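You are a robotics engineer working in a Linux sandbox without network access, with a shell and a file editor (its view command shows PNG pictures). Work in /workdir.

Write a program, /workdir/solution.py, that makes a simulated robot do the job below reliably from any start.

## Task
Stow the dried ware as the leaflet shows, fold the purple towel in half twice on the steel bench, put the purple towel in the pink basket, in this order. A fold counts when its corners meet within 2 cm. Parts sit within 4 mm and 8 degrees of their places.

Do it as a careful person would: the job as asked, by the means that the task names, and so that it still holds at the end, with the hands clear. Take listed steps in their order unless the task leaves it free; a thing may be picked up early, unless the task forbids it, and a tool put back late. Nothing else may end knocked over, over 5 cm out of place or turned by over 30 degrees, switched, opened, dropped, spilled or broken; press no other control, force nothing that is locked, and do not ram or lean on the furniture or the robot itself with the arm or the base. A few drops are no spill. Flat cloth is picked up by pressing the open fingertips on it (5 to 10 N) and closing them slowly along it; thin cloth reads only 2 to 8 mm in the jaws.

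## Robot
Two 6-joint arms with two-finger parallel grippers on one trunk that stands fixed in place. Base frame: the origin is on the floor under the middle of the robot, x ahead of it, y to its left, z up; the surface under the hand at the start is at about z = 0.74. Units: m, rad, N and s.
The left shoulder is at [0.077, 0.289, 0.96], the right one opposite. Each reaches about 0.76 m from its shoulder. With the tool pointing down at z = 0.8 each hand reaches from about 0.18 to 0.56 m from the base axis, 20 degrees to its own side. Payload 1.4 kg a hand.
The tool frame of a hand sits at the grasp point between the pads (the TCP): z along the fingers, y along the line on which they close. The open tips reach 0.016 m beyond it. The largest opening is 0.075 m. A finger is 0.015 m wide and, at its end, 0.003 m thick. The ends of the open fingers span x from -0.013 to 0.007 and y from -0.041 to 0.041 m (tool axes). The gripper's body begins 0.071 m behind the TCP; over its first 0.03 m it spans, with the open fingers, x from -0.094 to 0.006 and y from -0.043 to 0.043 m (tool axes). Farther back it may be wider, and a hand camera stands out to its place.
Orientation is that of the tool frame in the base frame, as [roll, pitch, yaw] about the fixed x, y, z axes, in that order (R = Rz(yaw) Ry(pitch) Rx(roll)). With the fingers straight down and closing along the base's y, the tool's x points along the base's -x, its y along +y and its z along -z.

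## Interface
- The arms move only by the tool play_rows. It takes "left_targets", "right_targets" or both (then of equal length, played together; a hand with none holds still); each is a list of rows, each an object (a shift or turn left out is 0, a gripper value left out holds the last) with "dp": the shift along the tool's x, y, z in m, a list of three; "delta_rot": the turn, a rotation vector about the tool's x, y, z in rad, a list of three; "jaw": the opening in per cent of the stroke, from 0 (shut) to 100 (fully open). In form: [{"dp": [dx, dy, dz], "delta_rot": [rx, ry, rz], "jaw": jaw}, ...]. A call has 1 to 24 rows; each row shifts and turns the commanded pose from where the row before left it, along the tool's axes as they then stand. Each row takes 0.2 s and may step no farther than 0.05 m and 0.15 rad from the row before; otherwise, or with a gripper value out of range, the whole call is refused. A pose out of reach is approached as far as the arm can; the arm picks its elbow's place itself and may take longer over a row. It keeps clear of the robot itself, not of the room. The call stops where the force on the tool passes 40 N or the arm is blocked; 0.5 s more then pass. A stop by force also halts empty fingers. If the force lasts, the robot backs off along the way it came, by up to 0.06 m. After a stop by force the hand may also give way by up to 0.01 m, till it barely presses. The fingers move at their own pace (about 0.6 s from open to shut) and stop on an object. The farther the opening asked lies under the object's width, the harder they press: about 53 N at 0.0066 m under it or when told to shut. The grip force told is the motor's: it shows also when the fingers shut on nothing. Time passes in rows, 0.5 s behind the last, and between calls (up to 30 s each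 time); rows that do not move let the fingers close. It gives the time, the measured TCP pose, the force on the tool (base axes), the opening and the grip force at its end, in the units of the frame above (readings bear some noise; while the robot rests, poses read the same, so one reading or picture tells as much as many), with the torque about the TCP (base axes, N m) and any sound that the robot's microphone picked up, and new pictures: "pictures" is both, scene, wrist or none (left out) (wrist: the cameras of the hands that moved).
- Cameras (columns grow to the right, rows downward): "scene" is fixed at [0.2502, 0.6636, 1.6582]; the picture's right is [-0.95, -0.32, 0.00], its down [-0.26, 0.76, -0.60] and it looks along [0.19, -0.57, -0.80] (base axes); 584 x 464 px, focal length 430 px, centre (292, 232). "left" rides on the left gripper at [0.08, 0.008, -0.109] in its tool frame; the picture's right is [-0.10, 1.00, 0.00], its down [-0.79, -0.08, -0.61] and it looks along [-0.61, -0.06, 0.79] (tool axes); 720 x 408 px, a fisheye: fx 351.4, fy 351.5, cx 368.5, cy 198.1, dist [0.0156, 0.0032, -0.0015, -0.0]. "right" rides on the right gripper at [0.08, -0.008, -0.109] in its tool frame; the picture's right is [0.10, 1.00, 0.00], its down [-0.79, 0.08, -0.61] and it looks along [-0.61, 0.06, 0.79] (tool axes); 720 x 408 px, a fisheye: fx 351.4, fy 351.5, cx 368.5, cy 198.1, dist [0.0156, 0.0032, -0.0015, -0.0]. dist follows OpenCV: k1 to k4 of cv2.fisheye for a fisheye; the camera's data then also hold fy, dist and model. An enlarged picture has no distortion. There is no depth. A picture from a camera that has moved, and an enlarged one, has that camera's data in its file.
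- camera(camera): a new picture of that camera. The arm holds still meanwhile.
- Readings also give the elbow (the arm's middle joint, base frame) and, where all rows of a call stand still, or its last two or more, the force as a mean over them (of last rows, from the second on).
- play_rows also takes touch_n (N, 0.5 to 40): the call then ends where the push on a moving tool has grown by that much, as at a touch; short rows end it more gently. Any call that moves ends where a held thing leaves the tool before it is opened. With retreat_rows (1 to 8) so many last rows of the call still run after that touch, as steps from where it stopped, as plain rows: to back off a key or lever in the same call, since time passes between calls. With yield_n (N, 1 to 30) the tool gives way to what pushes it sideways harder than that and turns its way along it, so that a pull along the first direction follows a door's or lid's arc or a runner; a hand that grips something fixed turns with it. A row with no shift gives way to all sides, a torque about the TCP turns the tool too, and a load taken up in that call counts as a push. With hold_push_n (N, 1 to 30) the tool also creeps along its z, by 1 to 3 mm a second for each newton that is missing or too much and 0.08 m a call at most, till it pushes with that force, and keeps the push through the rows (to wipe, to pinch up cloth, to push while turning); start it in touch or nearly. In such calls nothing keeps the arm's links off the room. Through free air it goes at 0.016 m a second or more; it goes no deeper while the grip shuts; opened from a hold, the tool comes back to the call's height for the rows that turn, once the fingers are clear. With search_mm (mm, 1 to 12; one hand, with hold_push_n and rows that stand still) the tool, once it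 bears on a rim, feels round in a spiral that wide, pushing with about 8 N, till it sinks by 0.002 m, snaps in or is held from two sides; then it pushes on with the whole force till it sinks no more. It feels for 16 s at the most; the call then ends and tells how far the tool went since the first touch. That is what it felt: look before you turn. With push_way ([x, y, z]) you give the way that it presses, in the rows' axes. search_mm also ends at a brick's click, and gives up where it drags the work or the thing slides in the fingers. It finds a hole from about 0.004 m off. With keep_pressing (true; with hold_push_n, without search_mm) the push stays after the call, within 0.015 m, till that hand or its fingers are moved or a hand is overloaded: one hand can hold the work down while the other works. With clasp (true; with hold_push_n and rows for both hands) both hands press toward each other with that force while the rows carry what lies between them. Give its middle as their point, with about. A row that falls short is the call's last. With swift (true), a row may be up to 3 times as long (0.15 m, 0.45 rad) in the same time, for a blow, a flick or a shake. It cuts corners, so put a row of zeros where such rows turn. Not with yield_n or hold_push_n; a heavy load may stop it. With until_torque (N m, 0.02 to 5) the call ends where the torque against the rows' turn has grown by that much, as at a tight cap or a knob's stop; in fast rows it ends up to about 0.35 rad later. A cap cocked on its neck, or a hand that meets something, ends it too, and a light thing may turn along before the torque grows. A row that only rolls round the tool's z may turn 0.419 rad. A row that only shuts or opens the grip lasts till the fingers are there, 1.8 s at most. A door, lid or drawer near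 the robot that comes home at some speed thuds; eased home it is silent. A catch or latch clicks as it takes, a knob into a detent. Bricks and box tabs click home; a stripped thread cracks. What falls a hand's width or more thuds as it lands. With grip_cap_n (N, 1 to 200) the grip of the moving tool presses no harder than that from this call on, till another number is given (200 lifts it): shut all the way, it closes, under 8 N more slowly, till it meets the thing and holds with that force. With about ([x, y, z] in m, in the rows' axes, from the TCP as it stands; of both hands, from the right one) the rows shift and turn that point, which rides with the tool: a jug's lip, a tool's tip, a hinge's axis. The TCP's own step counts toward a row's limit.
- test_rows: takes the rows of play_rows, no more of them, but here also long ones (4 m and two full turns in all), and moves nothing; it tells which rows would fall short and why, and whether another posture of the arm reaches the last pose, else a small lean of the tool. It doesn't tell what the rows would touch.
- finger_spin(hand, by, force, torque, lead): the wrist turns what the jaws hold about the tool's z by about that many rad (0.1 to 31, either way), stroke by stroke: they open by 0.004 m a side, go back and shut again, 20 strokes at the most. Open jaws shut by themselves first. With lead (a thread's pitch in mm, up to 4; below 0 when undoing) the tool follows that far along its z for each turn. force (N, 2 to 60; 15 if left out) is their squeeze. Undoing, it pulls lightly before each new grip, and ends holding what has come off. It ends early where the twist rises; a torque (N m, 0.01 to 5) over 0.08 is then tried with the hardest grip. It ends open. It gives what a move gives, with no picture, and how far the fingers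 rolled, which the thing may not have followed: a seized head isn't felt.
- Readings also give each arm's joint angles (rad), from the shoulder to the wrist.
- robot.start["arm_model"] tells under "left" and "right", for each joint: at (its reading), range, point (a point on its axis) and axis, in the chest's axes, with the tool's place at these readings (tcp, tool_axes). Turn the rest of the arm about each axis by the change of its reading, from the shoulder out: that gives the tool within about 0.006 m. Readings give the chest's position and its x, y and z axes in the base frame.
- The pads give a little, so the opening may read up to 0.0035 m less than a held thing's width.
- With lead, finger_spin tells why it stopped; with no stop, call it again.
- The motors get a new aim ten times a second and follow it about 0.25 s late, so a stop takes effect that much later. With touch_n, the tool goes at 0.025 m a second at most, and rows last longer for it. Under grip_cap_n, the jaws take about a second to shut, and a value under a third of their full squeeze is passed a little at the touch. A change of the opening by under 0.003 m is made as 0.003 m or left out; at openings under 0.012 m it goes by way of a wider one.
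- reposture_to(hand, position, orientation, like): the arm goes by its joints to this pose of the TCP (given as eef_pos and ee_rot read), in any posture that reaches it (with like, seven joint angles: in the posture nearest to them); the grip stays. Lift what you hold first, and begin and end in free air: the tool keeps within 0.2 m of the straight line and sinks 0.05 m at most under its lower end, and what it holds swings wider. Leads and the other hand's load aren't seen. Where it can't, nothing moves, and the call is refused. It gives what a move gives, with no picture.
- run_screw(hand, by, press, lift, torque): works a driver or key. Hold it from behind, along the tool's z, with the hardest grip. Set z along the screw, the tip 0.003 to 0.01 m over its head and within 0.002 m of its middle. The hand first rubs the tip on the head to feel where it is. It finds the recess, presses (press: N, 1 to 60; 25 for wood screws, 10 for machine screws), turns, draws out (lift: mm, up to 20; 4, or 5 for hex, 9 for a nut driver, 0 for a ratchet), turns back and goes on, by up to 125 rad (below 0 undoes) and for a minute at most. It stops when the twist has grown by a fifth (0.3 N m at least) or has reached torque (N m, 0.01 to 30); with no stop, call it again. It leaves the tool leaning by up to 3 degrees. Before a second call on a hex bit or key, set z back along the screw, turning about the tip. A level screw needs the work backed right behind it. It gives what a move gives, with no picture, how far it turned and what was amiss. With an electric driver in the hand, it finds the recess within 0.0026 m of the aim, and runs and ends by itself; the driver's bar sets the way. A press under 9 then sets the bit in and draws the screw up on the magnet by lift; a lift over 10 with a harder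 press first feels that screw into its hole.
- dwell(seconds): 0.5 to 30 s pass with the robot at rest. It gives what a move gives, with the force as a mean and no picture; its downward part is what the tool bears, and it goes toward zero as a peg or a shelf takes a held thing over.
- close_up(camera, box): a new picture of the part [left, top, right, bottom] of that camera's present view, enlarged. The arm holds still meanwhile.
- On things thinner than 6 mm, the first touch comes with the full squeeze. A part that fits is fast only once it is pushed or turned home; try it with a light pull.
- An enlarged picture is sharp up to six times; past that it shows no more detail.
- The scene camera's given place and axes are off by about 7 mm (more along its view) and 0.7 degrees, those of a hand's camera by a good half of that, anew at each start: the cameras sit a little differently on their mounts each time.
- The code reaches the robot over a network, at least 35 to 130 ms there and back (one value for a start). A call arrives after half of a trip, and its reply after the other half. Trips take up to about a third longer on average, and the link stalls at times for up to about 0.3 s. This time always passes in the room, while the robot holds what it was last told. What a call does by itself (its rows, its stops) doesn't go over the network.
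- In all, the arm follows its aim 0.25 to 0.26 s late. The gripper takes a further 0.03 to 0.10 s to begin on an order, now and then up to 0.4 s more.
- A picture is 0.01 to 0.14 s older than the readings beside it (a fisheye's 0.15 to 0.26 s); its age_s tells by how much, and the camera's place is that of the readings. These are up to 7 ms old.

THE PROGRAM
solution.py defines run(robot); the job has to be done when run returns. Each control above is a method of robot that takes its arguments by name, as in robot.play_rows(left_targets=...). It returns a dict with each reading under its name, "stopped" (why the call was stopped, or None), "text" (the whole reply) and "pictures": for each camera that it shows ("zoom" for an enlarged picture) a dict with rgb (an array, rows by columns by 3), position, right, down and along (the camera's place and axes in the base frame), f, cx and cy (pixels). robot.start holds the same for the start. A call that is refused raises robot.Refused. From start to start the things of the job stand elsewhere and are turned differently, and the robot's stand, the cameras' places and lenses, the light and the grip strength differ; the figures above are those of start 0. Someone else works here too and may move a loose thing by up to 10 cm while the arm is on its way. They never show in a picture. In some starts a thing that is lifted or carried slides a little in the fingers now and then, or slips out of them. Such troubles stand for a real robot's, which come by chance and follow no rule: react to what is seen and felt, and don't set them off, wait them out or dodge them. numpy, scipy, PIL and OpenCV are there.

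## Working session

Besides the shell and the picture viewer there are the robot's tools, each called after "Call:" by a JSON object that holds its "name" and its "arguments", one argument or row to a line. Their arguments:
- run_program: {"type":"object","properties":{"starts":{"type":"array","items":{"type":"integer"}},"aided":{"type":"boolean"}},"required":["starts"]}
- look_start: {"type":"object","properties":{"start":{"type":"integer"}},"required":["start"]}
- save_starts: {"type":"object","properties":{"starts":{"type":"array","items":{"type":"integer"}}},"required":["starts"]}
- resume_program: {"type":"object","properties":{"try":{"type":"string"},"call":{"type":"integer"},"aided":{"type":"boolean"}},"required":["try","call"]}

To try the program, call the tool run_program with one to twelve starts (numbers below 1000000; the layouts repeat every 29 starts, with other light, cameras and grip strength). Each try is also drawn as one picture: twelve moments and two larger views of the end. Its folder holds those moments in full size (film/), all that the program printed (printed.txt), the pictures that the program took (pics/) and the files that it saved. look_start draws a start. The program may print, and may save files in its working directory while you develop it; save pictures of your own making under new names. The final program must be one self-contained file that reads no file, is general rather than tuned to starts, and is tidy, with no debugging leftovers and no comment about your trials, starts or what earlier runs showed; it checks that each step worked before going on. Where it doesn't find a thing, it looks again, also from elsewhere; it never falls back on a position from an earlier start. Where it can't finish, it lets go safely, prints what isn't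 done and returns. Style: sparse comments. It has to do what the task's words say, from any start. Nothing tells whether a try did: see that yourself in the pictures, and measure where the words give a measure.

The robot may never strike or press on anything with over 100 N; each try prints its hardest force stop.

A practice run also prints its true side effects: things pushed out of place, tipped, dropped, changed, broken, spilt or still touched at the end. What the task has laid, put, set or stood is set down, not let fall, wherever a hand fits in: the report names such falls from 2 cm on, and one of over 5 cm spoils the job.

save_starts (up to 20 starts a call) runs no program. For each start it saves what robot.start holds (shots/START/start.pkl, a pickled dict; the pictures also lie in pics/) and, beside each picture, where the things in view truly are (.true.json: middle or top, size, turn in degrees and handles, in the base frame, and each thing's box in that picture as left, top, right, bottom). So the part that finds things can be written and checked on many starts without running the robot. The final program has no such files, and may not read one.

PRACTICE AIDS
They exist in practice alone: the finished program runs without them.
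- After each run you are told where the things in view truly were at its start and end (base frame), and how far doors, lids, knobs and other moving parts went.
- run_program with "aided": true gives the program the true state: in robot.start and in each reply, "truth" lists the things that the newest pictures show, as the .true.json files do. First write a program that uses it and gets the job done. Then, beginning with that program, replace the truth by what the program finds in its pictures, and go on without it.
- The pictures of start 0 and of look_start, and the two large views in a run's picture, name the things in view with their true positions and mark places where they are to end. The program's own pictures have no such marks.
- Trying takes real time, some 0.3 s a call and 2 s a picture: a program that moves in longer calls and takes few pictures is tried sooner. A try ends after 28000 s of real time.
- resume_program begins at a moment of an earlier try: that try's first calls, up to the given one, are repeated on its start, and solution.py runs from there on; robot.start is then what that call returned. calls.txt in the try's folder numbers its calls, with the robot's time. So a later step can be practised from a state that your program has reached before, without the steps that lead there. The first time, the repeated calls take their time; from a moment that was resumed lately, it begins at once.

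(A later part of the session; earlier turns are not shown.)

```bash
cd /workdir && cat src/g_shape.py src/g_towel.py
```

```text
SIDE = 0.275
AHEAD, ASIDE = vec(1, 0, 0), vec(0, 1, 0)


def straight(points):
    """The middle of some points, the direction from the first to the last, and how far they stray from that line."""
    middle = points.mean(0)
    way = np.linalg.svd(points - middle, full_matrices=False)[2][0]
    return middle, way * np.sign(way @ (points[-1] - points[0])), np.abs(np.cross(points - middle, way)[:, 2]).max()


def crossing(a, way_a, b, way_b):
    return a + way_a * np.cross(b - a, way_b)[2] / (np.cross(way_a, way_b)[2] + 1e-12)


class Corner:
    """A corner of an outline, with the edges that leave it clockwise and anticlockwise."""

    def __init__(self, shape, index):
        (a, self.back, stray_a), (b, self.forth, stray_b) = (
            straight(shape.outline.take(index + s * np.arange(5, 29), 0, mode="wrap")) for s in (-1, 1))
        self.index, self.p = index, crossing(a, self.back, b, self.forth)
        self.angle = np.degrees(np.arccos(np.clip(self.back @ self.forth, -1, 1)))
        self.blunt = np.linalg.norm(shape.outline - self.p, axis=1).min()
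        self.stray = max(stray_a, stray_b)
        self.raised = (np.linalg.norm(shape.disputed - self.p, axis=1) < 0.025).sum() * Shape.CELL ** 2 / 0.05
        self.doubt = abs(self.angle - 90) / 40 + (self.blunt + self.stray + self.raised) / 0.012


class Shape:
    """The patch of a colour on a level: what some pictures show in that colour, and none in another."""

    CELL, HALF = 0.001, 300

    def __init__(self, views, around, colour=purple, z=BENCH + 0.003):
        self.origin = at(around, z) - self.HALF * self.CELL * vec(1, 1, 0)
        cells = self.places(np.dstack(np.indices((2 * self.HALF,) * 2)))
        yes, no = np.zeros((2, *cells.shape[:2]), bool)
        for view in views:
            u = view.project(cells)
            seen = view.sees(u) & (sample(view.room, u) > 0)
            coloured = sample(colour(view.rgb).astype(np.float32), u) > 0.5
            yes, no = yes | (seen & coloured), no | (seen & ~coloured)
        patch = cv2.morphologyEx((yes & ~no).astype(np.uint8), cv2.MORPH_CLOSE, np.ones((3, 3)))
        outline = max(cv2.findContours(patch, cv2.RETR_EXTERNAL, cv2.CHAIN_APPROX_NONE)[0], key=cv2.contourArea, default=None)
        self.area = 0.0 if outline is None else cv2.contourArea(outline) * self.CELL ** 2
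        if self.area < 0.001:
            raise Again("it is not in view")
        filled = cv2.drawContours(np.zeros_like(patch), [outline], 0, 1, -1)
        self.middle = self.places(np.argwhere(filled).mean(0))
        self.disputed = self.places(np.argwhere(yes & no & (filled == 0)))
        outline = ndimage.gaussian_filter1d(outline[:, 0, ::-1].astype(float), 1.5, axis=0, mode="wrap")
        length = np.r_[0, np.linalg.norm(np.diff(outline, axis=0), axis=1).cumsum()]
        outline = np.c_[[np.interp(np.arange(0, length[-1]), length, v) for v in outline.T]].T
        self.sure = ndimage.maximum_filter(no, 5)[tuple(outline.round().astype(int).T)]
        self.outline = self.places(outline)

    def places(self, cells):
        return self.origin + self.CELL * cells @ np.eye(3)[:2]

    def corners(self):
        """The outline's outward corners, anticlockwise."""
        before, after = (unit(np.roll(self.outline, 22 * s, 0) - np.roll(self.outline, 3 * s, 0)) for s in (1, -1))
        bend = np.arctan2(np.cross(after, before)[:, 2], -(before * after).sum(1))
        peaks = (bend > 0.8) & (bend == ndimage.maximum_filter1d(bend, 31, mode="wrap"))
        peaks &= ndimage.minimum_filter1d(self.sure, 45, mode="wrap")
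        return [Corner(self, i) for i in np.flatnonzero(peaks)]

    def box(self):
        """The middle, axes and sides (the longer first) of the least rectangle around it."""
        middle, sides, angle = cv2.minAreaRect(self.outline[:, :2].astype(np.float32))
        return at(middle, BENCH), about(UP, angle + 90 * (sides[0] < sides[1])), np.sort(sides)[::-1]


CORNER_GAP, LAYER, WIDTH = 0.035, 0.0013, 0.272
NUDGED = vec(0.004, 0.008, 0.0005, 1e-5, 1e-5, 0.03)
HANG, BASKET, BASKET_RIM, BASKET_FLOOR = 0.295, 0.2, BENCH + 0.032, BENCH + 0.004
# How far the towel's left end should stand out over the tray's rim: when spread, and after the second fold.
OVER, FREE = 0.008, 0.014
# By the number of layers: how far from the corner they are clamped, the overhang that this needs, and the finger's reach under them.
CLAMPS = {2: (0.062, (0.006, 0.019), 0.015), 4: (0.045, (0.007, 0.02), 0.023)}
# The hem's way over the first fold: ahead of its end, above it, and the fingers' tilt.
ARC = ((-0.108, 0.076, 0), (-0.062, 0.07, 3), (-0.025, 0.049, 6), (-0.003, 0.027, 8), (0.009, 0.011, 10), (0.017, 0, 10))


def tips(p, R):
    """The hand's pose that has the lower edge of the fingertips at p."""
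    return p - R @ vec(np.clip(-0.025 * R[2, 0], -0.004, 0.004), 0, TIP), R


def rolled(roll, facing=-90):
    """Tool axes: the fingers, one over the other, point toward facing and a little to its left."""
    return about(UP, facing + 90) @ about(AHEAD, -roll) @ tool(0, 18)


def trunk_gap(p, R):
    return hand_points(p, R, 0.03)[1][:, 0].min() - 0.185


def awkward(arm, p, R):
    """How ill a place of the fingertips suits an arm: above 3 it cannot be taken."""
    pose = tips(p, R)
    spare = arm.spare(*pose)
    return max(0, 0.3 - spare) + 9 * (spare < 0.08) - 150 * min(0, trunk_gap(*pose))


class Pinch:
    """A pinch across the hem, by a corner; the hem runs along, the side edge inward."""

    def __init__(self, arm, corner, inward, along, swing, lean):
        along = unit(along + np.cross(inward, UP) * np.sign(np.cross(inward, UP) @ along))
        inward = unit(inward - along * (inward @ along))
        self.arm, self.swing, self.lean = arm, swing, lean
        self.p, self.R = at(corner, BENCH + 0.002) + 0.0125 * inward + 0.014 * along, tool(bearing(along) + swing, lean)
        # Where on the cloth the inner finger takes hold.
        inner = self.p - corner + about(UP, swing) @ inward * CORNER_GAP / 2
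        self.depth, self.margin = inner @ inward, inner @ along
        self.cost = awkward(arm, self.p, self.R) + (swing / 35) ** 2 + abs(lean - 12) / 50


class Hem:
    """Two neighbouring corners; the left hand is for the first."""

    def __init__(self, shape, first, second):
        self.shape, self.corners = shape, (first, second)
        self.middle, chord = (first.p + second.p) / 2, first.p - second.p
        self.yaw = wrap(bearing(chord) - 90)
        length = (second.index - first.index) % len(shape.outline) * Shape.CELL
        self.doubt = (first.doubt + second.doubt + abs(length - SIDE) / 0.03 + abs(self.yaw) / 150
                      + 9 * (not 0.15 < np.linalg.norm(chord) < SIDE + 0.012))

    def pinches(self, arms, middle=None, spin=0.0, leans=(12, 2, 22)):
        """The best pinch for each hand, as the hem lies or after a slide."""
        R, middle = about(UP, spin), self.middle if middle is None else middle
        return [min((Pinch(arm, middle + R @ (c.p - self.middle), *(R @ e for e in (c.back, c.forth)[::arm.sign]), swing, lean)
                     for swing in range(-20, 21, 10) for lean in leans), key=lambda pinch: pinch.cost)
                for arm, c in zip(arms, self.corners)]


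class Cloth(Job):
    """Looking at cloth, and pinching, carrying and sliding it."""

    def __init__(self, room):
        super().__init__(room)
        self.tray = max(room.all_of(TRAY), key=lambda tray: tray.p[1])
        self.far = min(room.stand.p[0] - 0.125, 0.48)
        self.lane = self.rim + OVER + 0.009 - SIDE / 2
        self.last_seen = at(np.median(room.cloth, axis=0) if len(room.cloth) else (self.far - 0.15, self.lane), BENCH)

    @property
    def rim(self):
        """Where the tray's rim runs beside the towel."""
        return self.tray.point(self.far - 0.12 - self.tray.p[0], -0.155, 0)[1]

    def replace_tray(self, shift=0 * UP):
        """The tray is light: where a finger has pushed it, later pictures have to find its place anew."""
        things, old = self.room.things, self.tray
        self.tray = things[things.index(old)] = Thing(TRAY, old.p + shift, old.R, NUDGED)

    def overlook(self, place):
        """Both hands look at a place, from its two sides."""
        paths = {}
        for arm in self.body.arms:
            p = vec(np.clip(place[0] + 0.04, 0.3, self.far - 0.03), np.clip(place[1], -0.3, 0.15) + 0.2 * arm.sign, 0.96)
            paths[arm] = [arm.leaned(at(arm.p, max(arm.p[2], 0.9)), arm.R), arm.leaned(p, tool(-45 * arm.sign), 0.1)]
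        self.body.move({arm: path[:1] for arm, path in paths.items()})
        self.body.move({arm: path[1:] for arm, path in paths.items()}, jaw=0, rest=3)
        return [self.room.look(arm) for arm in self.body.arms]

    def see(self):
        """The towel's whole outline."""
        sweep = [vec(x, self.lane + y, BENCH) for y in (0, 0.25, -0.25) for x in (0.3, self.far)]
        for place in [self.last_seen, *sweep]:
            views = []
            with suppress(Again):
                for again in range(3):
                    views += self.overlook(place)
                    shape = Shape(views, place)
                    whole = shape.sure.mean() > 0.97
                    if whole and (again or dist(shape.middle, place) < 0.06):
                        self.last_seen = shape.middle
                        keep('see', self, views, shape)
                        return shape
                    place = shape.middle if whole else shape.outline[~shape.sure].mean(0)
        raise GiveUp("the towel was not found")

    def corner_near(self, views, p, within, z=0.003):
        """The corner at a place, from the first picture that shows it clearly."""
        found = []
        for view in views:
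            with suppress(Again):
                shape = Shape([view], p, z=BENCH + z)
                keep('corner', self, [view], shape)
                found += sorted((c for c in shape.corners() if dist(c.p, p) < within), key=lambda c: dist(c.p, p) + 0.005 * c.doubt)[:1]
            if found and found[-1].doubt < 0.8:
                break
        if not found:
            raise Again("a corner is not where it should be")
        return min(found, key=lambda c: c.doubt)

    def sighted(self, views, p):
        """A raised corner, where the pictures' rays to it meet."""
        rays = [unit(self.corner_near([view], p, 0.04, 0.01).p - view.p) for view in views]
        across = [np.eye(3) - np.outer(ray, ray) for ray in rays]
        return np.linalg.solve(sum(across), sum(M @ view.p for M, view in zip(across, views)))

    def hover(self, places, gap):
        """places: {arm: (fingertips' place, axes)}. Brings the open hands near them, and looks."""
        poses = {arm: tips(p + 0.03 * UP - 0.04 * R[:, 2], R) for arm, (p, R) in places.items()}
        self.body.move({arm: [(at(p, 0.86), R), (p, R)] for arm, (p, R) in poses.items()}, jaw=gap, rest=3)
        return [self.room.look(arm) for arm in places]

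    def press(self, places, thick, push):
        """Sets the open fingertips on the cloth; gives the options that keep them pressed."""
        body, poses = self.body, {arm: tips(p + (0.012 + thick) * UP, R) for arm, (p, R) in places.items()}
        body.move({arm: [pose] for arm, pose in poses.items()}, step=0.02, rest=1)
        for arm, pose in poses.items():
            body.trim(arm, *pose, 0.0015, 1)
        body.move({arm: [(arm.goal()[0] - (0.012 + 0.7 * thick) * UP, None)] for arm in poses}, step=0.005)
        options = {"hold_push_n": push, "push_way": unit(sum(-R[2] for _, R in places.values())).tolist()}
        body.play({arm: [{}] * 4 for arm in poses}, **options)
        return options

    def pinch(self, places, thick=0.0, push=6, drift=0 * UP):
        """Presses, and closes the fingers slowly along the cloth; the hand follows by drift per metre of gap."""
        options = self.press(places, thick, push)
        for _ in range(4):
            gap = max(arm.gap for arm in places)
            with suppress(Again):
                self.body.grip(list(places), 0, int(gap / 0.004) + 1, drift * gap, **options)
                break
        tlog('pinched', self.body.reply, self.room)

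    def slide_jaws(self, arm, gap, still, **options):
        """Brings the jaws to a gap; the finger that lies toward still keeps its place."""
        side = arm.R[:, 1] * np.sign(arm.R[:, 1] @ still)
        for _ in range(3):
            with suppress(Again):
                change = arm.gap - gap
                return self.body.grip([arm], gap, int(abs(change) / 0.004) + 1, side * change / 2, **options)

    def clamp(self, corner, edge, layers, skew=0.0):
        """The left hand takes all layers flat between its fingers, where they stand out over the tray's rim. Its lower finger
        gets deeper under them by pushing the rim ahead. Gives the place of the fingertips on the cloth."""
        body, arm, (inset, _, bite) = self.body, self.body.left, CLAMPS[layers]
        here, wide = vec(corner[0] - inset, self.rim, BENCH), 0.04 + 0.005 * layers
        push = np.clip(self.rim + bite - edge, 0.001 * (layers - 2), 0.004 * layers - 0.0005)

        def pose(out, z, gap=wide, roll=64):
            """By the place of the lower fingertip."""
            R = rolled(roll, skew - 90)
            return here + vec(0, out, z) - R @ vec(0.002, gap / 2 + 0.002, TIP), R

        self.park(body.right)
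        self.travel(arm, *pose(0.055, 0.03), 0.88, jaw=wide, rest=3)
        self.room.look(arm)
        here[1], out = self.rim, 0.0095 - push
        rel('before', here, self, AHEAD, ASIDE, 'ABCD'); trayerr(self)
        body.go(arm, *pose(0.035, 0.0072), step=0.01, rest=1)
        body.trim(arm, *pose(0.035, 0.0062), 0.001, 1)
        body.shift(arm, (out - 0.035) * ASIDE, step=0.004, rest=1)
        body.trim(arm, *pose(out, 0.0062), 0.002, 1)
        self.replace_tray(min(0, (arm.p - pose(0.006, 0)[0])[1]) * ASIDE)
        log('   REL in', ((arm.p - pose(0, 0)[0]) * 1e3).round(1), arm.force); trayerr(self)
        body.go(arm, *pose(out, 0.015), step=0.003)
        stages = np.linspace((out, 0.015, wide, 64), (out - 0.006, 0.015, 0, 52), 13)[1:]
        with suppress(Again):
            body.play({arm: [arm.row_to(arm.chain.pose(arm.solve(*pose(*stage))[0]), stage[2]) for stage in stages] + [{}]})
        rel('shut', here, self, AHEAD, ASIDE, 'ABCD'); log('   REL gap %.1f' % (1e3 * arm.gap), ((arm.p + TIP * arm.R[:, 2] - here) * 1e3).round(1))
        if arm.gap < (layers - 0.5) * LAYER:
            self.slip_off(arm, ASIDE)
            raise Again("not all layers are in the fingers")
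        return arm.p + TIP * arm.R[:, 2]

    def slip_off(self, arm, way):
        """Opens, and draws the lower finger out from under the cloth."""
        self.slide_jaws(arm, 0.028, -UP)
        self.body.shift(arm, 0.02 * way + 0.002 * UP, step=0.005)
        self.body.shift(arm, 0.04 * UP - 0.04 * arm.R[:, 2], step=0.014)

    def held_at(self, arm, p, R):
< truncated lines 284-315 >
...spin, cost, arm.side, facing, lean)
        if cost > 3:
            raise Again("the towel is out of reach")
        self.park(self.other(arm))
        self.travel(arm, *tips(start + 0.07 * UP, tool(facing, lean)), jaw=OPEN)
        options = self.press({arm: (start, tool(facing, lean))}, 0.0, 5)
        tlog('  pressed', self.body.reply, self.room)
        goal = arm.p + tips(end, tool(facing + spin, lean))[0] - tips(start, tool(facing, lean))[0]
        for _ in range(2):
            if dist(goal, arm.p) > 0.0015:
                self.body.go(arm, arm.goal()[0] + at(goal - arm.p, 0), tool(facing + spin, lean), step=0.008, angle=0.06, rest=2, **options)
            log('   slid', ((arm.p - goal) * 1e3).round(1)[:2])
        self.body.shift(arm, 0.07 * UP, step=0.015)
        self.body.anchor([arm])
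        self.last_seen = end


class Folding(Cloth):
    """Spreads and folds the towel, and puts it in the basket."""

    def hem_of(self, shape):
        corners = [c for c in shape.corners() if c.doubt < 1.5]
        hem = min((Hem(shape, a, b) for a, b in product(corners, corners) if a is not b), key=lambda h: h.doubt, default=None)
        log('   hems', sorted(round(float(Hem(shape, a, b).doubt), 2) for a, b in product(corners, corners) if a is not b)[:3])
        return hem if hem and hem.doubt < 4 else None

    def arrange(self, hem):
        """Slides the towel to where both hands can take its hem."""
        places = [(vec(x, self.lane + y, BENCH), spin) for x in (0.3, 0.32) for y in (-0.03, 0, 0.03)
                  for spin in np.arange(-30, 31, 10) - hem.yaw]
        middle, spin = min(places, key=lambda o: sum(p.cost for p in hem.pinches(self.body.arms, *o, (12,)))
                           + 2 * dist(o[0], hem.middle) + abs(o[1]) / 200)
        end = middle + about(UP, spin) @ (hem.shape.middle - hem.middle)
        self.slide(hem.shape.middle, end, np.clip(spin, -90, 90))

    def lay_out(self, pinches):
        """Hangs the towel by its hem and lays half of it down, its left edge over the rim; gives the two corners that lie."""
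        hang = lambda: {p.arm: (vec(self.far, self.lane + (SIDE / 2 - p.margin - 0.001) * p.arm.sign, BENCH + HANG),
                                tool(-90 * p.arm.sign + np.clip(p.swing, -10, 10), 15)) for p in pinches}
        self.carry({p.arm: [(p.p + 0.01 * UP, p.R), (p.p + 0.03 * UP, p.R)] for p in pinches}, step=0.01)
        self.body.anchor(self.body.arms)
        self.carry({p.arm: [(p.p + vec(0.03, 0, 0.07), p.R), (at((p.p + top) / 2, 0.93), blend((top, p.R), (top, R), 0.5)[1])]
                    for p, (top, R) in zip(pinches, hang().values())}, step=0.025, rest=0)
        for attempt in range(6):
            self.carry({arm: [(top - 0.04 * AHEAD, R), (top, R)] for arm, (top, R) in hang().items()}, step=0.025, rest=5)
            self.carry({arm: [(at(top, BENCH + 0.006) + vec(-(0.252 + 0.005 * (arm.sign > 0)) * np.sin(t), 0, 0.25 * np.cos(t)), R)
                              for t in np.radians([8, 22, 36, 50, 64])] for arm, (top, R) in hang().items()}, rest=3)
            views, middle = [self.room.snap(arm) for arm in self.body.arms], vec(self.far - 0.06, self.lane, BENCH)
            with suppress(Again):
                right = self.corner_near(views[::-1], middle - WIDTH / 2 * ASIDE, 0.06)
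                short = self.rim + OVER - WIDTH - right.p[1]
                log('   far', right.p, round(right.doubt, 2), 'short %.0f' % (short * 1e3))
                rel('far', vec(0, self.rim, 0), self, AHEAD, ASIDE, 'AB')
                self.lane += (0.8 if attempt == 0 else 0.6) * short
                if abs(short) < 0.0035 + 0.0005 * attempt and right.doubt < 1.3:
                    left = self.sighted(views, right.p + WIDTH * ASIDE)
                    log('   REL seen', ((np.array([right.p, left]) - (0, self.rim, BENCH)) * 1e3).round().ravel(), 'len %.0f' % (1e3 * dist(left, right.p)))
                    if abs(dist(left, right.p) - WIDTH) < 0.009:
                        return at(left, BENCH), at(right.p, BENCH)
        raise Again("the towel does not lie flat")

    def first_fold(self, hem):
        """Tells whether it folded the towel, or had to slide it first."""
        arms, pinches = self.body.arms, hem.pinches(self.body.arms)
        log('   pinches', [(p.swing, p.lean, round(float(p.cost), 2)) for p in pinches])
        if max(p.cost for p in pinches) > 0.8:
            self.arrange(hem)
            return False
        views = self.hover({p.arm: (p.p, p.R) for p in pinches}, CORNER_GAP)
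        for view, corner in zip(views, hem.corners):
            seen = self.corner_near([view], corner.p, 0.012).p
            log('   hover', ((seen - corner.p) * 1e3).round(1))
            corner.p = (corner.p + seen) / 2
        pinches = hem.pinches(arms)
        self.pinch({p.arm: (p.p, p.R) for p in pinches})
        if max(arm.gap for arm in arms) > 3 * LAYER:
            raise Again("too much cloth is in the fingers")
        self.fold_over(pinches, self.lay_out(pinches))
        return True

    def fold_over(self, pinches, ends):
        """Lays the hem on the two corners that lie; the left one lies higher, on the rim."""
        arms, side = self.body.arms, unit(ends[0] - ends[1])
        way, paths = np.cross(side, UP), {}
        for p, end, height, short in zip(pinches, ends, (0.023, 0.014), (0.018, 0.01)):
            end = at(end, BENCH + height) - (p.depth + short) * way + (0.0045 - p.margin * p.arm.sign) * side
            paths[p.arm] = [(end + x * way + z * UP, about(side, -tilt) @ p.arm.R) for x, z, tilt in ARC]
        self.carry(paths)
        # The inner fingers pin the cloth while the hem unfolds.
        options = self.press({arm: (path[-1][0] - 0.012 * UP, path[-1][1]) for arm, path in paths.items()}, 0.002, 4)
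        tlog('  pressed', self.body.reply, self.room)
        self.body.grip(arms, 0.045, 10, 0.021 * way, **options)
        self.body.play({arm: [{}] * 2 for arm in arms}, **options)
        tlog('  opened', self.body.reply, self.room)
        self.body.move({arm: [(arm.goal()[0] + 0.05 * UP, None)] for arm in arms}, step=0.01)
        self.body.anchor(arms)
        self.last_seen = (ends[0] + ends[1]) / 2 - SIDE / 4 * way

    def edges(self, view, *xs):
        """How far the towel's left end stands out at some places, by a picture from over the rim, where height does not mislead."""
        shape = Shape([view], vec(xs[0], self.rim, BENCH), z=BENCH + 0.016)
        keep('edge', self, [view], shape)
        strips = [shape.outline[(abs(shape.outline[:, 0] - x) < 0.01) & shape.sure, 1] for x in xs]
        if not all(map(len, strips)):
            raise Again("the towel's end is not seen")
        rel('true', vec(0, self.rim, 0), self, AHEAD, ASIDE, 'ABCD'); trayerr(self)
        out = [y[y > y.max() - 0.006].mean() for y in strips]
        log('   REL edge', ((np.array(out) - self.rim) * 1e3).round(1), (np.array(xs) * 1e3).round())
        return out

    def clampable(self, shape, layers):
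        """The left end's far corner, its edge where it is clamped, and its skew, if it stands out over the rim by the right
        amount; else slides it so."""
        arm, (_, axes, _), (inset, (least, most), _) = self.body.left, shape.box(), CLAMPS[layers]
        skew = wrap(2 * bearing(axes[:, 0]) - 180) / 2 * (layers == 2)
        x = shape.outline[shape.outline[:, 1] > shape.outline[:, 1].max() - 0.06, 0].max()
        if abs(skew) > 30 or abs(shape.outline[:, 1].max() - self.rim) > 0.12:
            raise GiveUp("the folded towel is out of place")
        self.travel(arm, vec(x - 0.085, self.rim + 0.008, 0.9), tool(), jaw=OPEN, rest=3)
        view = self.room.snap(arm)
        self.room.refit([view], self.tray, (16, 10, 6, 3))
        corner, edge = self.edges(self.room.take_in(view), x - 0.02, x - inset)
        if least < edge - self.rim < most and abs(skew) < 6:
            return vec(x, corner, BENCH), edge, skew
        short, pivot = self.rim + (least + most) / 2 - edge, vec(x - inset, edge, BENCH)
        # The cloth lags behind the fingers.
        short += -0.007 if short < 0 else 0.001 if layers == 2 else 0.006
        self.slide(shape.middle, pivot + short * ASIDE + about(UP, -skew) @ (shape.middle - pivot), -skew)

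    def second_fold(self, corner, edge, skew):
        """The left hand hangs the strip by its left end, lays the other end over the rim, and folds it back."""
        arm, held = self.body.left, self.clamp(corner, edge, 2, skew)
        here, reach = vec(held[0], self.rim, BENCH), edge - held[1] - 0.201
        path = lambda origin, *stages: {arm: [(origin + vec(0, y, z), rolled(roll)) for y, z, roll in stages]}
        self.carry(path(here, (-0.005, 0.05, 50), (-0.03, 0.15, 40)), rest=0)
        for _ in range(4):
            self.carry(path(here, (-0.03, HANG, 30)), rest=0)
            self.carry(path(here, (0.085, HANG, 30)), step=0.015, rest=6)
            rel('hung', here, self, AHEAD, ASIDE, 'ABCD')
            self.carry(path(here, (0.05, 0.255, 28), (-0.015, 0.225, 26), (-0.075, 0.19, 24), (-0.125, 0.14, 22), (reach, 0.1, 20)),
                       True, step=0.015)
            rel('laid', here, self, AHEAD, ASIDE, 'ABCD')
            self.carry(path(here, (-0.1, 0.115, 25), (-0.05, 0.1, 35)), step=0.014, rest=3)
            view = self.room.snap(arm)
            self.room.refit([view], self.tray, (16, 10, 6, 3))
            target, middle = self.edges(view, corner[0] - 0.015, corner[0] - 0.035)
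            if 0.003 < middle - self.rim < 0.03:
                break
            reach += 0.5 * (self.rim + FREE - middle)
        end = vec(held[0] + 0.001, target - 0.8 * (corner[1] - held[1]), BENCH + 0.023)
        log('   REL depth %.1f %.1f' % ((corner[1] - held[1]) * 1e3, (edge - held[1]) * 1e3))
        self.carry(path(end, (-0.03, 0.05, 50), (0, 0.022, 55), (0, 0, 55)), True, step=0.012)
        rel('tips', arm.p + TIP * arm.R[:, 2], self, AHEAD, ASIDE, 'ABCD')
        self.slip_off(arm, ASIDE)
        self.last_seen = end - SIDE / 4 * ASIDE

    def folds_in(self, shape, made):
        """How many of the folds that were made the outline bears out."""
        _, _, (long, short) = shape.box()
        log('   box', shape.box()[0], round(bearing(shape.box()[1][:, 0])), '%.0f %.0f' % (long * 1e3, short * 1e3), 'fill %.3f' % (shape.area / long / short))
        if shape.area < 0.8 * long * short or short < 0.11:
            return 0
        return 2 if made == 2 and long < 0.175 else 1 if made and abs(long - SIDE) < 0.022 and short < 0.158 else 0

    def find_basket(self):
        """The basket's middle, the heading of its sides, and the pictures that show it."""
        arm = self.body.left
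        for x, y in product((0.03, -0.15), (0.22, 0.05, 0.35)):
            place, views = self.room.stand.point(x, y, BASKET_RIM - BENCH), []
            with suppress(Again):
                for aside in (0, 15, -15):
                    views += filter(None, [self.view_of(arm, place, aside, 0.4)])
                    shape = Shape(views, place, pink, BASKET_RIM)
                    place, axes, sides = shape.box()
                    keep('basket', self, views, shape)
                    log('   basket', place, bearing(axes[:, 0]), sides, shape.sure.mean())
                    if shape.sure.mean() > 0.8 and sides[1] > 0.18:
                        # The near wall's outside widens the outline; the far rim is true.
                        facing = (bearing(axes[:, 0]) + 45) % 90 - 45
                        return place + heading(facing) * (((shape.outline - place) @ heading(facing)).max() - BASKET / 2), facing, views
        raise GiveUp("the basket was not found")

    def stow(self, corner, edge, basket, facing):
        """Takes the folded towel by its open end, and lays it in the basket with the spine trailing."""
        arm, way = self.body.left, heading(facing)
        log('CYC before', own(self, -90))
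        held = self.clamp(corner, edge, 4)
        self.carry({arm: [(held + vec(0, y, z), rolled(52)) for y, z in ((-0.01, 0.04), (-0.04, 0.11), (-0.04, 0.17))]}, step=0.015, rest=0)
        log('CYC up    ', own(self, -90), arm.gap)
        origin = at(basket + (SIDE / 4 - CLAMPS[4][0]) * np.cross(UP, way), BASKET_FLOOR)
        path = lambda *stages: {arm: [(origin + x * way + z * UP, rolled(roll, facing)) for x, z, roll in stages]}
        self.carry(path((-0.2, 0.185, 50)), step=0.025, angle=0.09, rest=3)
        keep('staged', self, [self.room.snap(arm)], None)
        self.carry(path((0.05, 0.185, 50)), step=0.025, rest=4)
        keep('staged', self, [self.room.snap(arm)], None)
        self.carry(path((0.05, 0.135, 50), (0.03, 0.1, 50), (-0.005, 0.055, 46), (-0.033, 0.022, 42), (-0.04, 0.011, 42)), True, step=0.01)
        rel('down', basket, self, way, np.cross(UP, way), 'ABCD')
        self.slip_off(arm, -0.8 * way)
        rel('left', basket, self, way, np.cross(UP, way), 'ABCD')
        log('CYC after ', own(self, facing))

    def check_basket(self):
        """Makes sure that the towel lies folded within the basket."""
        basket, facing, views = self.find_basket()
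        shape = Shape(views, basket, z=BENCH + 0.02)
        keep('final', self, views, shape)
        log('   FINAL', shape.box()[2], np.abs((shape.outline - basket) @ about(UP, facing))[:, :2].max(0))
        if np.abs((shape.outline - basket) @ about(UP, facing))[:, :2].max() > BASKET / 2 + 0.02 or shape.box()[2][0] > 0.19:
            raise GiveUp("the towel does not lie folded within the basket")

    def put_down(self):
        """After a mishap: lowers what is in the fingers, and lets go."""
        arms = [arm for arm in self.body.arms if 0.0008 < arm.gap < 0.015]
        for arm in self.body.arms:
            arm.aim = arm.read_pose()
        if arms:
            with suppress(Again):
                self.carry({arm: [(vec(max(arm.p[0] - 0.7 * (arm.p[2] - BENCH), 0.26), arm.p[1], BENCH + 0.012), arm.R)] for arm in arms})
        with suppress(Again):
            self.let_go([arm for arm in self.body.arms if arm.p[2] < 0.9] or self.body.arms, 0.04, 0.003 * UP)

    def run(self):
        folds = 0
        for _ in range(16):
            try:
                shape = self.see()
                folds = self.folds_in(shape, folds)
                if folds == 2:
                    if end := self.clampable(shape, 4):
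                        self.stow(*end[:2], *self.find_basket()[:2])
                        return self.check_basket()
                elif folds == 1:
                    if end := self.clampable(shape, 2):
                        self.second_fold(*end)
                        folds = 2
                elif hem := self.hem_of(shape):
                    folds = self.first_fold(hem)
                else:
                    break
            except Again as why:
                log('   AGAIN', why)
                self.put_down()
        raise GiveUp("the towel could not be folded")
```

```bash
cd /workdir && sed -n 208,240p src/g_towel.py; for s in 136 138; do echo "=== $s"; sed -n '/checkpoint room3/,$p' runs/083_start$s/log.txt | grep -v "rim err\|held thing\|hover" | cut -c1-170; done
```

```text
    def held_at(self, arm, p, R):
        """The pose with the fingertips at p, leaned no more than reach and trunk need."""
        poses = (tips(p, about(ASIDE, tilt) @ R) for tilt in range(0, 41, 4))
        pose = next((pose for pose in poses if trunk_gap(*pose) > 0), tips(p, R))
        for _ in range(2):
            pose = tips(p, arm.leaned(*pose, 0.07)[1])
        return pose

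    def carry(self, paths, exact=False, **options):
        """paths: {arm: [(fingertips' place, axes), ...]}."""
        paths = {arm: [self.held_at(arm, *pose) for pose in path] for arm, path in paths.items()}
        self.body.move(paths, **{"step": 0.02, "jaw": 0, "rest": 1, **options})
        if exact: tlog('  carried', self.body.reply, self.room)
        if min(arm.gap for arm in paths) < 0.0008:
            raise Again("the towel is not in the fingers")
        for arm in paths if exact else ():
            self.body.trim(arm, *paths[arm][-1], 0.002, 1)

    def let_go(self, arms, gap, by, sweep=0 * UP):
        """Opens while the hands shift, so that the held edge has room to fall, and lifts them."""
        self.body.grip(arms, gap, 8, by)
        tlog('  opened', self.body.reply, self.room)
        self.body.move({arm: [(arm.goal()[0] + sweep + 0.003 * UP, None), (arm.goal()[0] + sweep + 0.05 * UP, None)]
                        for arm in arms}, step=0.01)
        self.body.anchor(arms)

    def slide(self, start, end, spin):
        """Presses the open fingertips on the towel, and moves and turns it on the bench."""
        start, end = at(start, BENCH + 0.003), at(end, BENCH + 0.003)
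        cost, arm, facing, lean = min(
            ((awkward(arm, start, tool(facing, lean)) + awkward(arm, end, tool(facing + spin, lean)) + lean / 100, arm, facing, lean)
             for arm in self.body.arms for facing in range(-135, 136, 15) for lean in (0, 12, 24)), key=lambda way: way[0])
=== 136
checkpoint room3 519
 863.7 see 365 -230 1 | 337 -134 1 | 228 -98 2 | 270 -346 5 open 0.45 top 54 gap 0.0 0.0
   GAPS 
   box [ 0.2929 -0.2187  0.74  ] 93 245 197 fill 0.654
   hems [0.94, 2.7, 3.21]
   pinches [(20, 22, 2.81), (-20, 12, 0.53)]
slide [ 0.2895 -0.2104  0.743 ] [ 0.3411 -0.0933  0.743 ] -9.410043488350084 0.0 right -45 0
 876.9   pressed 371 -226 1 | 339 -131 1 | 218 -95 2 | 274 -345 5 open 0.47 top 39 gap 0.0 75.0
   slid [-0.3  0.2]
   slid [-0.3  0.2]
 888.9 see 421 -121 1 | 401 -23 1 | 259 21 2 | 322 -236 5 open 0.49 top 45 gap 0.0 0.0
   GAPS 
   box [ 0.3516 -0.1057  0.74  ] 90 254 205 fill 0.677
   hems [0.98, 2.89, 2.97]
   pinches [(0, 12, 0.0), (0, 12, 0.05)]
 904.0 pinched 418 -122 1 | 400 -23 1 | 275 14 2 | 334 -220 17 open 0.44 top 47 gap 2.8 2.8
   far [ 0.4073 -0.2068  0.743 ] 0.24 short -4
   REL far A(407 -263 2) B(390 -8 2)
   far [ 0.4049 -0.211   0.743 ] 0.17 short 0
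   REL far A(404 -267 2) B(401 -9 6)
   REL seen [ 405. -264.    3.  413.  -16.    8.] len 248
   far [ 0.4108 -0.2121  0.743 ] 0.29 short 1
   REL far A(409 -266 2) B(402 -9 8)
   far [ 0.4103 -0.2093  0.743 ] 0.16 short -1
   REL far A(411 -265 2) B(396 -8 4)
   far [ 0.4094 -0.2153  0.743 ] 0.29 short 5
   REL far A(410 -266 2) B(396 -8 4)
   far [ 0.4104 -0.2143  0.743 ] 0.21 short 4
   REL far A(411 -265 2) B(399 -8 4)
   AGAIN the towel does not lie flat
 971.4   opened 408 -203 2 | 393 72 6 | 259 66 30 | 274 -205 24 open 0.71 top 30 gap 40.3 39.8
 978.5 see 408 -203 2 | 393 73 8 | 269 65 24 | 284 -205 7 open 0.71 top 32 gap 0.0 0.0
   GAPS 
   box [ 0.3023 -0.0478  0.74  ] 93 316 205 fill 0.863
   hems [2.35, 4.42, 17.72]
   pinches [(-10, 2, 9.93), (20, 2, 0.71)]
slide [ 0.3014 -0.0608  0.743 ] [ 0.4023 -0.1215  0.743 ] 90.0 0.0 right -60 0
 991.6   pressed 407 -203 2 | 393 72 8 | 269 66 24 | 284 -205 7 open 0.71 top 32 gap 0.0 74.8
   slid [-6.1 -2.7]
   slid [-0.9 -1.6]
1006.4 see 495 -143 3 | 293 -1 2 | 275 -123 10 | 498 -181 9 open 0.56 top 40 gap 0.0 0.0
   GAPS AD(3 -38 6)
   box [ 0.4    -0.1212  0.74  ] 166 262 196 fill 0.795
   hems [3.37, 4.31, 5.18]
   pinches [(0, 2, 10.33), (0, 2, 0.2)]
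slide [ 0.385  -0.1215  0.743 ] [ 0.3629 -0.1097  0.743 ] 90.0 0.0 right -75 0
1020.2   pressed 495 -143 3 | 293 -1 2 | 276 -121 7 | 498 -181 9 open 0.56 top 40 gap 0.0 75.0
   slid [-5.1 -3.6]
   slid [-2.3 -2.3]
1034.8 see 432 33 2 | 229 -143 2 | 333 -209 9 | 491 -90 1 open 0.57 top 40 gap 0.0 0.0
   GAPS 
   box [ 0.3772 -0.1177  0.74  ] 35 265 222 fill 0.717
   hems [1.11, 4.29, 4.73]
   pinches [(10, 12, 0.26), (20, 12, 0.33)]
1051.5 pinched 435 16 11 | 250 -147 1 | 320 -211 8 | 492 -87 1 open 0.54 top 39 gap 2.5 2.8
   far [ 0.4002 -0.2027  0.743 ] 0.5 short -8
   REL far A(241 17 123) B(249 -244 115)
   far [ 0.399  -0.2066  0.743 ] 0.55 short -4
   REL far A(242 9 125) B(248 -251 114)
   far [ 0.3969 -0.2086  0.743 ] 0.43 short -2
   REL far A(240 6 124) B(247 -253 113)
   REL seen [ 397. -262.    3.  408.    1.   24.] len 263
   far [ 0.3949 -0.2134  0.743 ] 0.55 short 3
   REL far A(239 5 123) B(246 -253 113)
   REL seen [ 395. -267.    3.  408.   -2.   22.] len 265
1104.0   pressed 378 50 20 | 378 -195 4 | 403 -216 2 | 412 51 21 open 0.50 top 33 gap 2.2 2.8
1107.5   opened 400 49 20 | 396 -205 17 | 400 -220 3 | 425 48 13 open 0.50 top 28 gap 44.5 44.5
1114.9 see 405 53 21 | 398 -207 18 | 400 -220 2 | 422 51 17 open 0.51 top 26 gap 0.0 0.0
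   GAPS AD(17 -2 -4) BC(2 -13 -16)
   box [ 0.3421 -0.0821  0.74  ] 85 271 139 fill 0.963
   REL true A(405 -0 21) B(398 -260 18) C(400 -273 2) D(422 -2 17)
   REL edge [-1.9 -0.6] [402. 360.]
slide [ 0.3425 -0.0812  0.743 ] [ 0.3535 -0.0681  0.743 ] 4.717063903893887 0.0 left -135 0
1131.8   pressed 406 53 21 | 398 -207 18 | 400 -220 2 | 422 51 17 open 0.51 top 26 gap 74.5 0.0
   slid [-0.3 -3.6]
   slid [ 1.  -0.6]
1141.8 see 406 63 31 | 417 -191 18 | 420 -204 2 | 422 60 29 open 0.51 top 34 gap 0.0 0.0
   GAPS AD(16 -3 -2) BC(3 -13 -16)
   box [ 0.3514 -0.0716  0.74  ] 89 270 140 fill 0.946
   REL true A(405 10 31) B(416 -244 18) C(419 -257 2) D(421 7 29)
   REL edge [8.4 9.6] [403. 361.]
   REL before A(45 10 31) B(56 -244 18) C(59 -257 2) D(61 7 29)
   REL in [0.4 4.  7.3] [-0.4  0.7  2.2]
   REL shut A(48 10 30) B(56 -244 18) C(59 -257 2) D(58 10 29)
   REL gap 3.1 [ 0.4 -4.  17.9]
   REL hung A(54 98 308) B(66 59 41) C(75 68 37) D(62 107 301)
1176.2   carried 415 -136 119 | 435 45 12 | 436 60 22 | 424 -136 117 open 0.37 top 119 gap 3.1 0.0
   REL laid A(54 -184 116) B(74 -6 12) C(75 9 22) D(62 -183 114)
   REL true A(413 -33 107) B(436 -6 12) C(436 10 22) D(419 -22 98)
   REL edge [8.5 8. ] [408. 388.]
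   REL depth 12.4 13.7
1183.5   carried 414 66 32 | 435 43 4 | 437 58 16 | 420 70 30 open 0.27 top 34 gap 3.1 0.0
   REL tips A(48 16 32) B(69 -7 4) C(71 8 16) D(54 20 30)
1193.5 see 416 66 30 | 435 41 4 | 437 56 16 | 421 69 28 open 0.28 top 32 gap 0.0 0.0
   GAPS AB(19 -25 -26) AC(21 -10 -14) AD(5 3 -2) BC(2 15 12) BD(-14 28 24) CD(-16 13 12)
   box [ 0.3618 -0.0062  0.74  ] 178 156 124 fill 0.914
   REL true A(416 17 30) B(435 -8 4) C(437 7 16) D(421 20 28)
   REL edge [17.6 17. ] [421. 396.]
   basket [0.6198 0.1809 0.74  ] 0.0 [0.2065 0.2029] 0.8540772532188842
CYC before B(19 -25 -26) C(21 -10 -14) D(5 3 -2) top 32 MAX 41
   REL before A(20 17 30) B(39 -8 4) C(41 7 16) D(25 20 28)
   REL in [1.9 3.3 6.6] [ 1.7 -0.6 -0.7]
   REL shut A(21 10 33) B(40 -13 3) C(42 -1 18) D(26 12 31)
   REL gap 5.0 [ 2.2 -5.6 21. ]
CYC up     B(61 6 -200) C(21 -9 -14) D(6 2 -2) top 202 MAX 209 0.005
1235.3   carried 572 228 35 | 615 254 5 | 580 245 13 | 570 231 33 open 0.28 top 40 gap 5.0 0.0
   REL down A(-52 47 31) B(-8 73 5) C(-45 64 9) D(-54 50 29)
   REL left A(-60 45 13) B(-8 73 5) C(-46 63 5) D(-62 48 10)
CYC after  B(28 -52 -8) C(18 -14 -8) D(3 2 -3) top 38 MAX 60
   basket [0.6195 0.1803 0.74  ] 179.99603271466373 [0.206 0.204] 0.9260908281389136
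   FINAL [0.1644 0.153 ] [0.0995 0.0835]
DONE3 (41 -138 155|1,73) (39 -218 155|-3,73) (41 -298 155|1,73) 1246.4 wall 2515
wall 2518 cpu 179
=== 138
checkpoint room3 419
 733.0 see 362 -227 1 | 334 -131 1 | 225 -95 2 | 267 -343 5 open 0.45 top 54 gap 0.0 0.0
   GAPS 
   box [ 0.2901 -0.2161  0.74  ] 93 244 197 fill 0.653
   hems [1.45, 3.18, 11.65]
   pinches [(20, 22, 3.12), (-20, 2, 0.64)]
slide [ 0.2868 -0.2083  0.743 ] [ 0.3411 -0.0916  0.743 ] -9.437090126483952 0.0 right -60 0
 746.1   pressed 364 -227 1 | 336 -129 1 | 223 -95 2 | 267 -344 4 open 0.46 top 40 gap 0.0 74.9
   slid [ 2.3 -0.2]
   slid [1.  0.5]
 760.4 see 421 -122 1 | 406 -23 1 | 277 15 2 | 325 -236 5 open 0.47 top 47 gap 0.0 0.0
   GAPS 
   box [ 0.3571 -0.1085  0.74  ] 92 248 216 fill 0.636
   hems [1.22, 12.71]
   pinches [(0, 12, 0.0), (-10, 12, 0.08)]
 785.3 pinched 418 -125 1 | 406 -24 1 | 292 5 2 | 333 -232 5 open 0.43 top 50 gap 2.9 3.0
   far [ 0.3967 -0.2084  0.743 ] 0.16 short 0
   REL far A(400 -265 2) B(405 6 16)
   REL seen [ 397. -264.    3.  404.    5.   17.] len 270
 809.0   pressed 405 -211 3 | 403 63 15 | 373 62 14 | 369 -206 5 open 0.49 top 29 gap 2.9 2.9
 812.6   opened 403 -208 3 | 404 54 19 | 396 49 30 | 396 -207 18 open 0.47 top 30 gap 45.3 44.6
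 820.0 see 406 -209 2 | 405 61 19 | 401 62 26 | 405 -209 11 open 0.49 top 28 gap 0.0 0.0
   GAPS AD(-1 0 9) BC(-4 1 7)
   box [ 0.3371 -0.0755  0.74  ] 90 267 141 fill 0.951
   REL true A(406 -265 2) B(405 5 19) C(401 6 26) D(405 -265 11)
   REL edge [4.4 3.8] [388. 346.]
slide [ 0.3389 -0.0754  0.743 ] [ 0.3394 -0.0658  0.743 ] 0.22899627694523872 0.0 left -135 0
 837.4   pressed 406 -210 2 | 405 60 19 | 401 61 26 | 405 -210 11 open 0.49 top 28 gap 74.6 0.0
   slid [ 1.6 -4. ]
   slid [ 0.8 -2.5]
 847.8 see 407 -201 2 | 406 68 19 | 403 69 29 | 407 -201 11 open 0.49 top 31 gap 0.0 0.0
   GAPS AD(0 0 9) BC(-3 1 10)
   box [ 0.3373 -0.0691  0.74  ] 90 266 143 fill 0.942
   REL true A(407 -257 2) B(406 12 19) C(403 13 29) D(407 -257 11)
   REL edge [12.  11.6] [390. 348.]
   REL before A(59 -257 2) B(58 12 19) C(55 13 29) D(59 -257 11)
   REL in [0.1 5.7 5.7] [-0.2  0.7  1.6]
   REL shut A(59 -257 2) B(58 11 21) C(55 10 32) D(59 -257 11)
   REL gap 2.9 [ 2.  -0.6 17.9]
   REL hung A(65 83 27) B(59 106 295) C(62 76 311) D(59 74 33)
 883.1   carried 416 72 17 | 411 -120 105 | 411 -142 113 | 419 59 13 open 0.39 top 116 gap 2.9 0.0
   REL laid A(66 17 17) B(61 -175 105) C(61 -197 113) D(69 4 13)
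   REL true A(416 17 17) B(404 -23 88) C(410 -39 105) D(419 5 14)
   REL edge [13.7 13. ] [395. 375.]
   REL depth 12.7 12.2
 889.7   carried 416 69 18 | 409 75 23 | 408 71 36 | 419 57 14 open 0.26 top 36 gap 2.9 0.0
   REL tips A(61 10 20) B(54 14 26) C(53 10 37) D(64 -2 14)
 900.6 see 415 71 18 | 409 76 22 | 408 75 30 | 418 58 13 open 0.27 top 36 gap 0.0 0.0
   GAPS AB(-6 5 4) AC(-7 4 12) AD(3 -13 -5) BC(-1 -1 8) BD(9 -18 -9) CD(10 -17 -17)
   box [0.3454 0.0047 0.74  ] 179 149 124 fill 0.916
   REL true A(415 15 18) B(409 20 22) C(408 19 30) D(418 2 13)
   REL edge [19.1 19.1] [400. 375.]
   basket [0.62   0.1844 0.74  ] 179.88372802716387 [0.2076 0.2036] 0.7404891304347826
   basket [0.6198 0.1845 0.74  ] 179.23407745343403 [0.205  0.2043] 0.7724935732647815
   basket [0.6177 0.1844 0.74  ] 179.24636840802387 [0.2078 0.2047] 0.8847631241997439
CYC before B(-6 5 4) C(-7 4 12) D(3 -13 -5) top 36 MAX 26
   REL before A(40 15 18) B(34 20 22) C(33 19 30) D(43 2 13)
   REL in [0.1 6.1 5.8] [-0.2  0.4  1.2]
   REL shut A(40 10 23) B(35 14 28) C(35 13 31) D(43 0 14)
   REL gap 5.1 [ 1.3 -2.6 19.9]
CYC up     B(-5 4 6) C(-5 2 9) D(33 30 -180) top 202 MAX 195 0.0051
 948.8   carried 572 253 20 | 569 250 28 | 571 251 32 | 608 254 5 open 0.26 top 37 gap 5.1 0.0
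   REL down A(-51 68 17) B(-54 65 26) C(-52 66 30) D(-14 69 5)
   REL left A(-53 67 5) B(-58 66 8) C(-58 65 15) D(-14 69 5)
CYC after  B(-1 5 3) C(-2 5 10) D(3 -39 0) top 36 MAX 45
   basket [0.6195 0.1846 0.74  ] 0.0006568913231597233 [0.2052 0.2039] 0.9051651143099069
   FINAL [0.1588 0.1412] [0.0985 0.075 ]
DONE3 (40 -138 155|-2,73) (41 -218 155|2,73) (40 -299 155|0,73) 960.1 wall 1674
wall 1676 cpu 154
```

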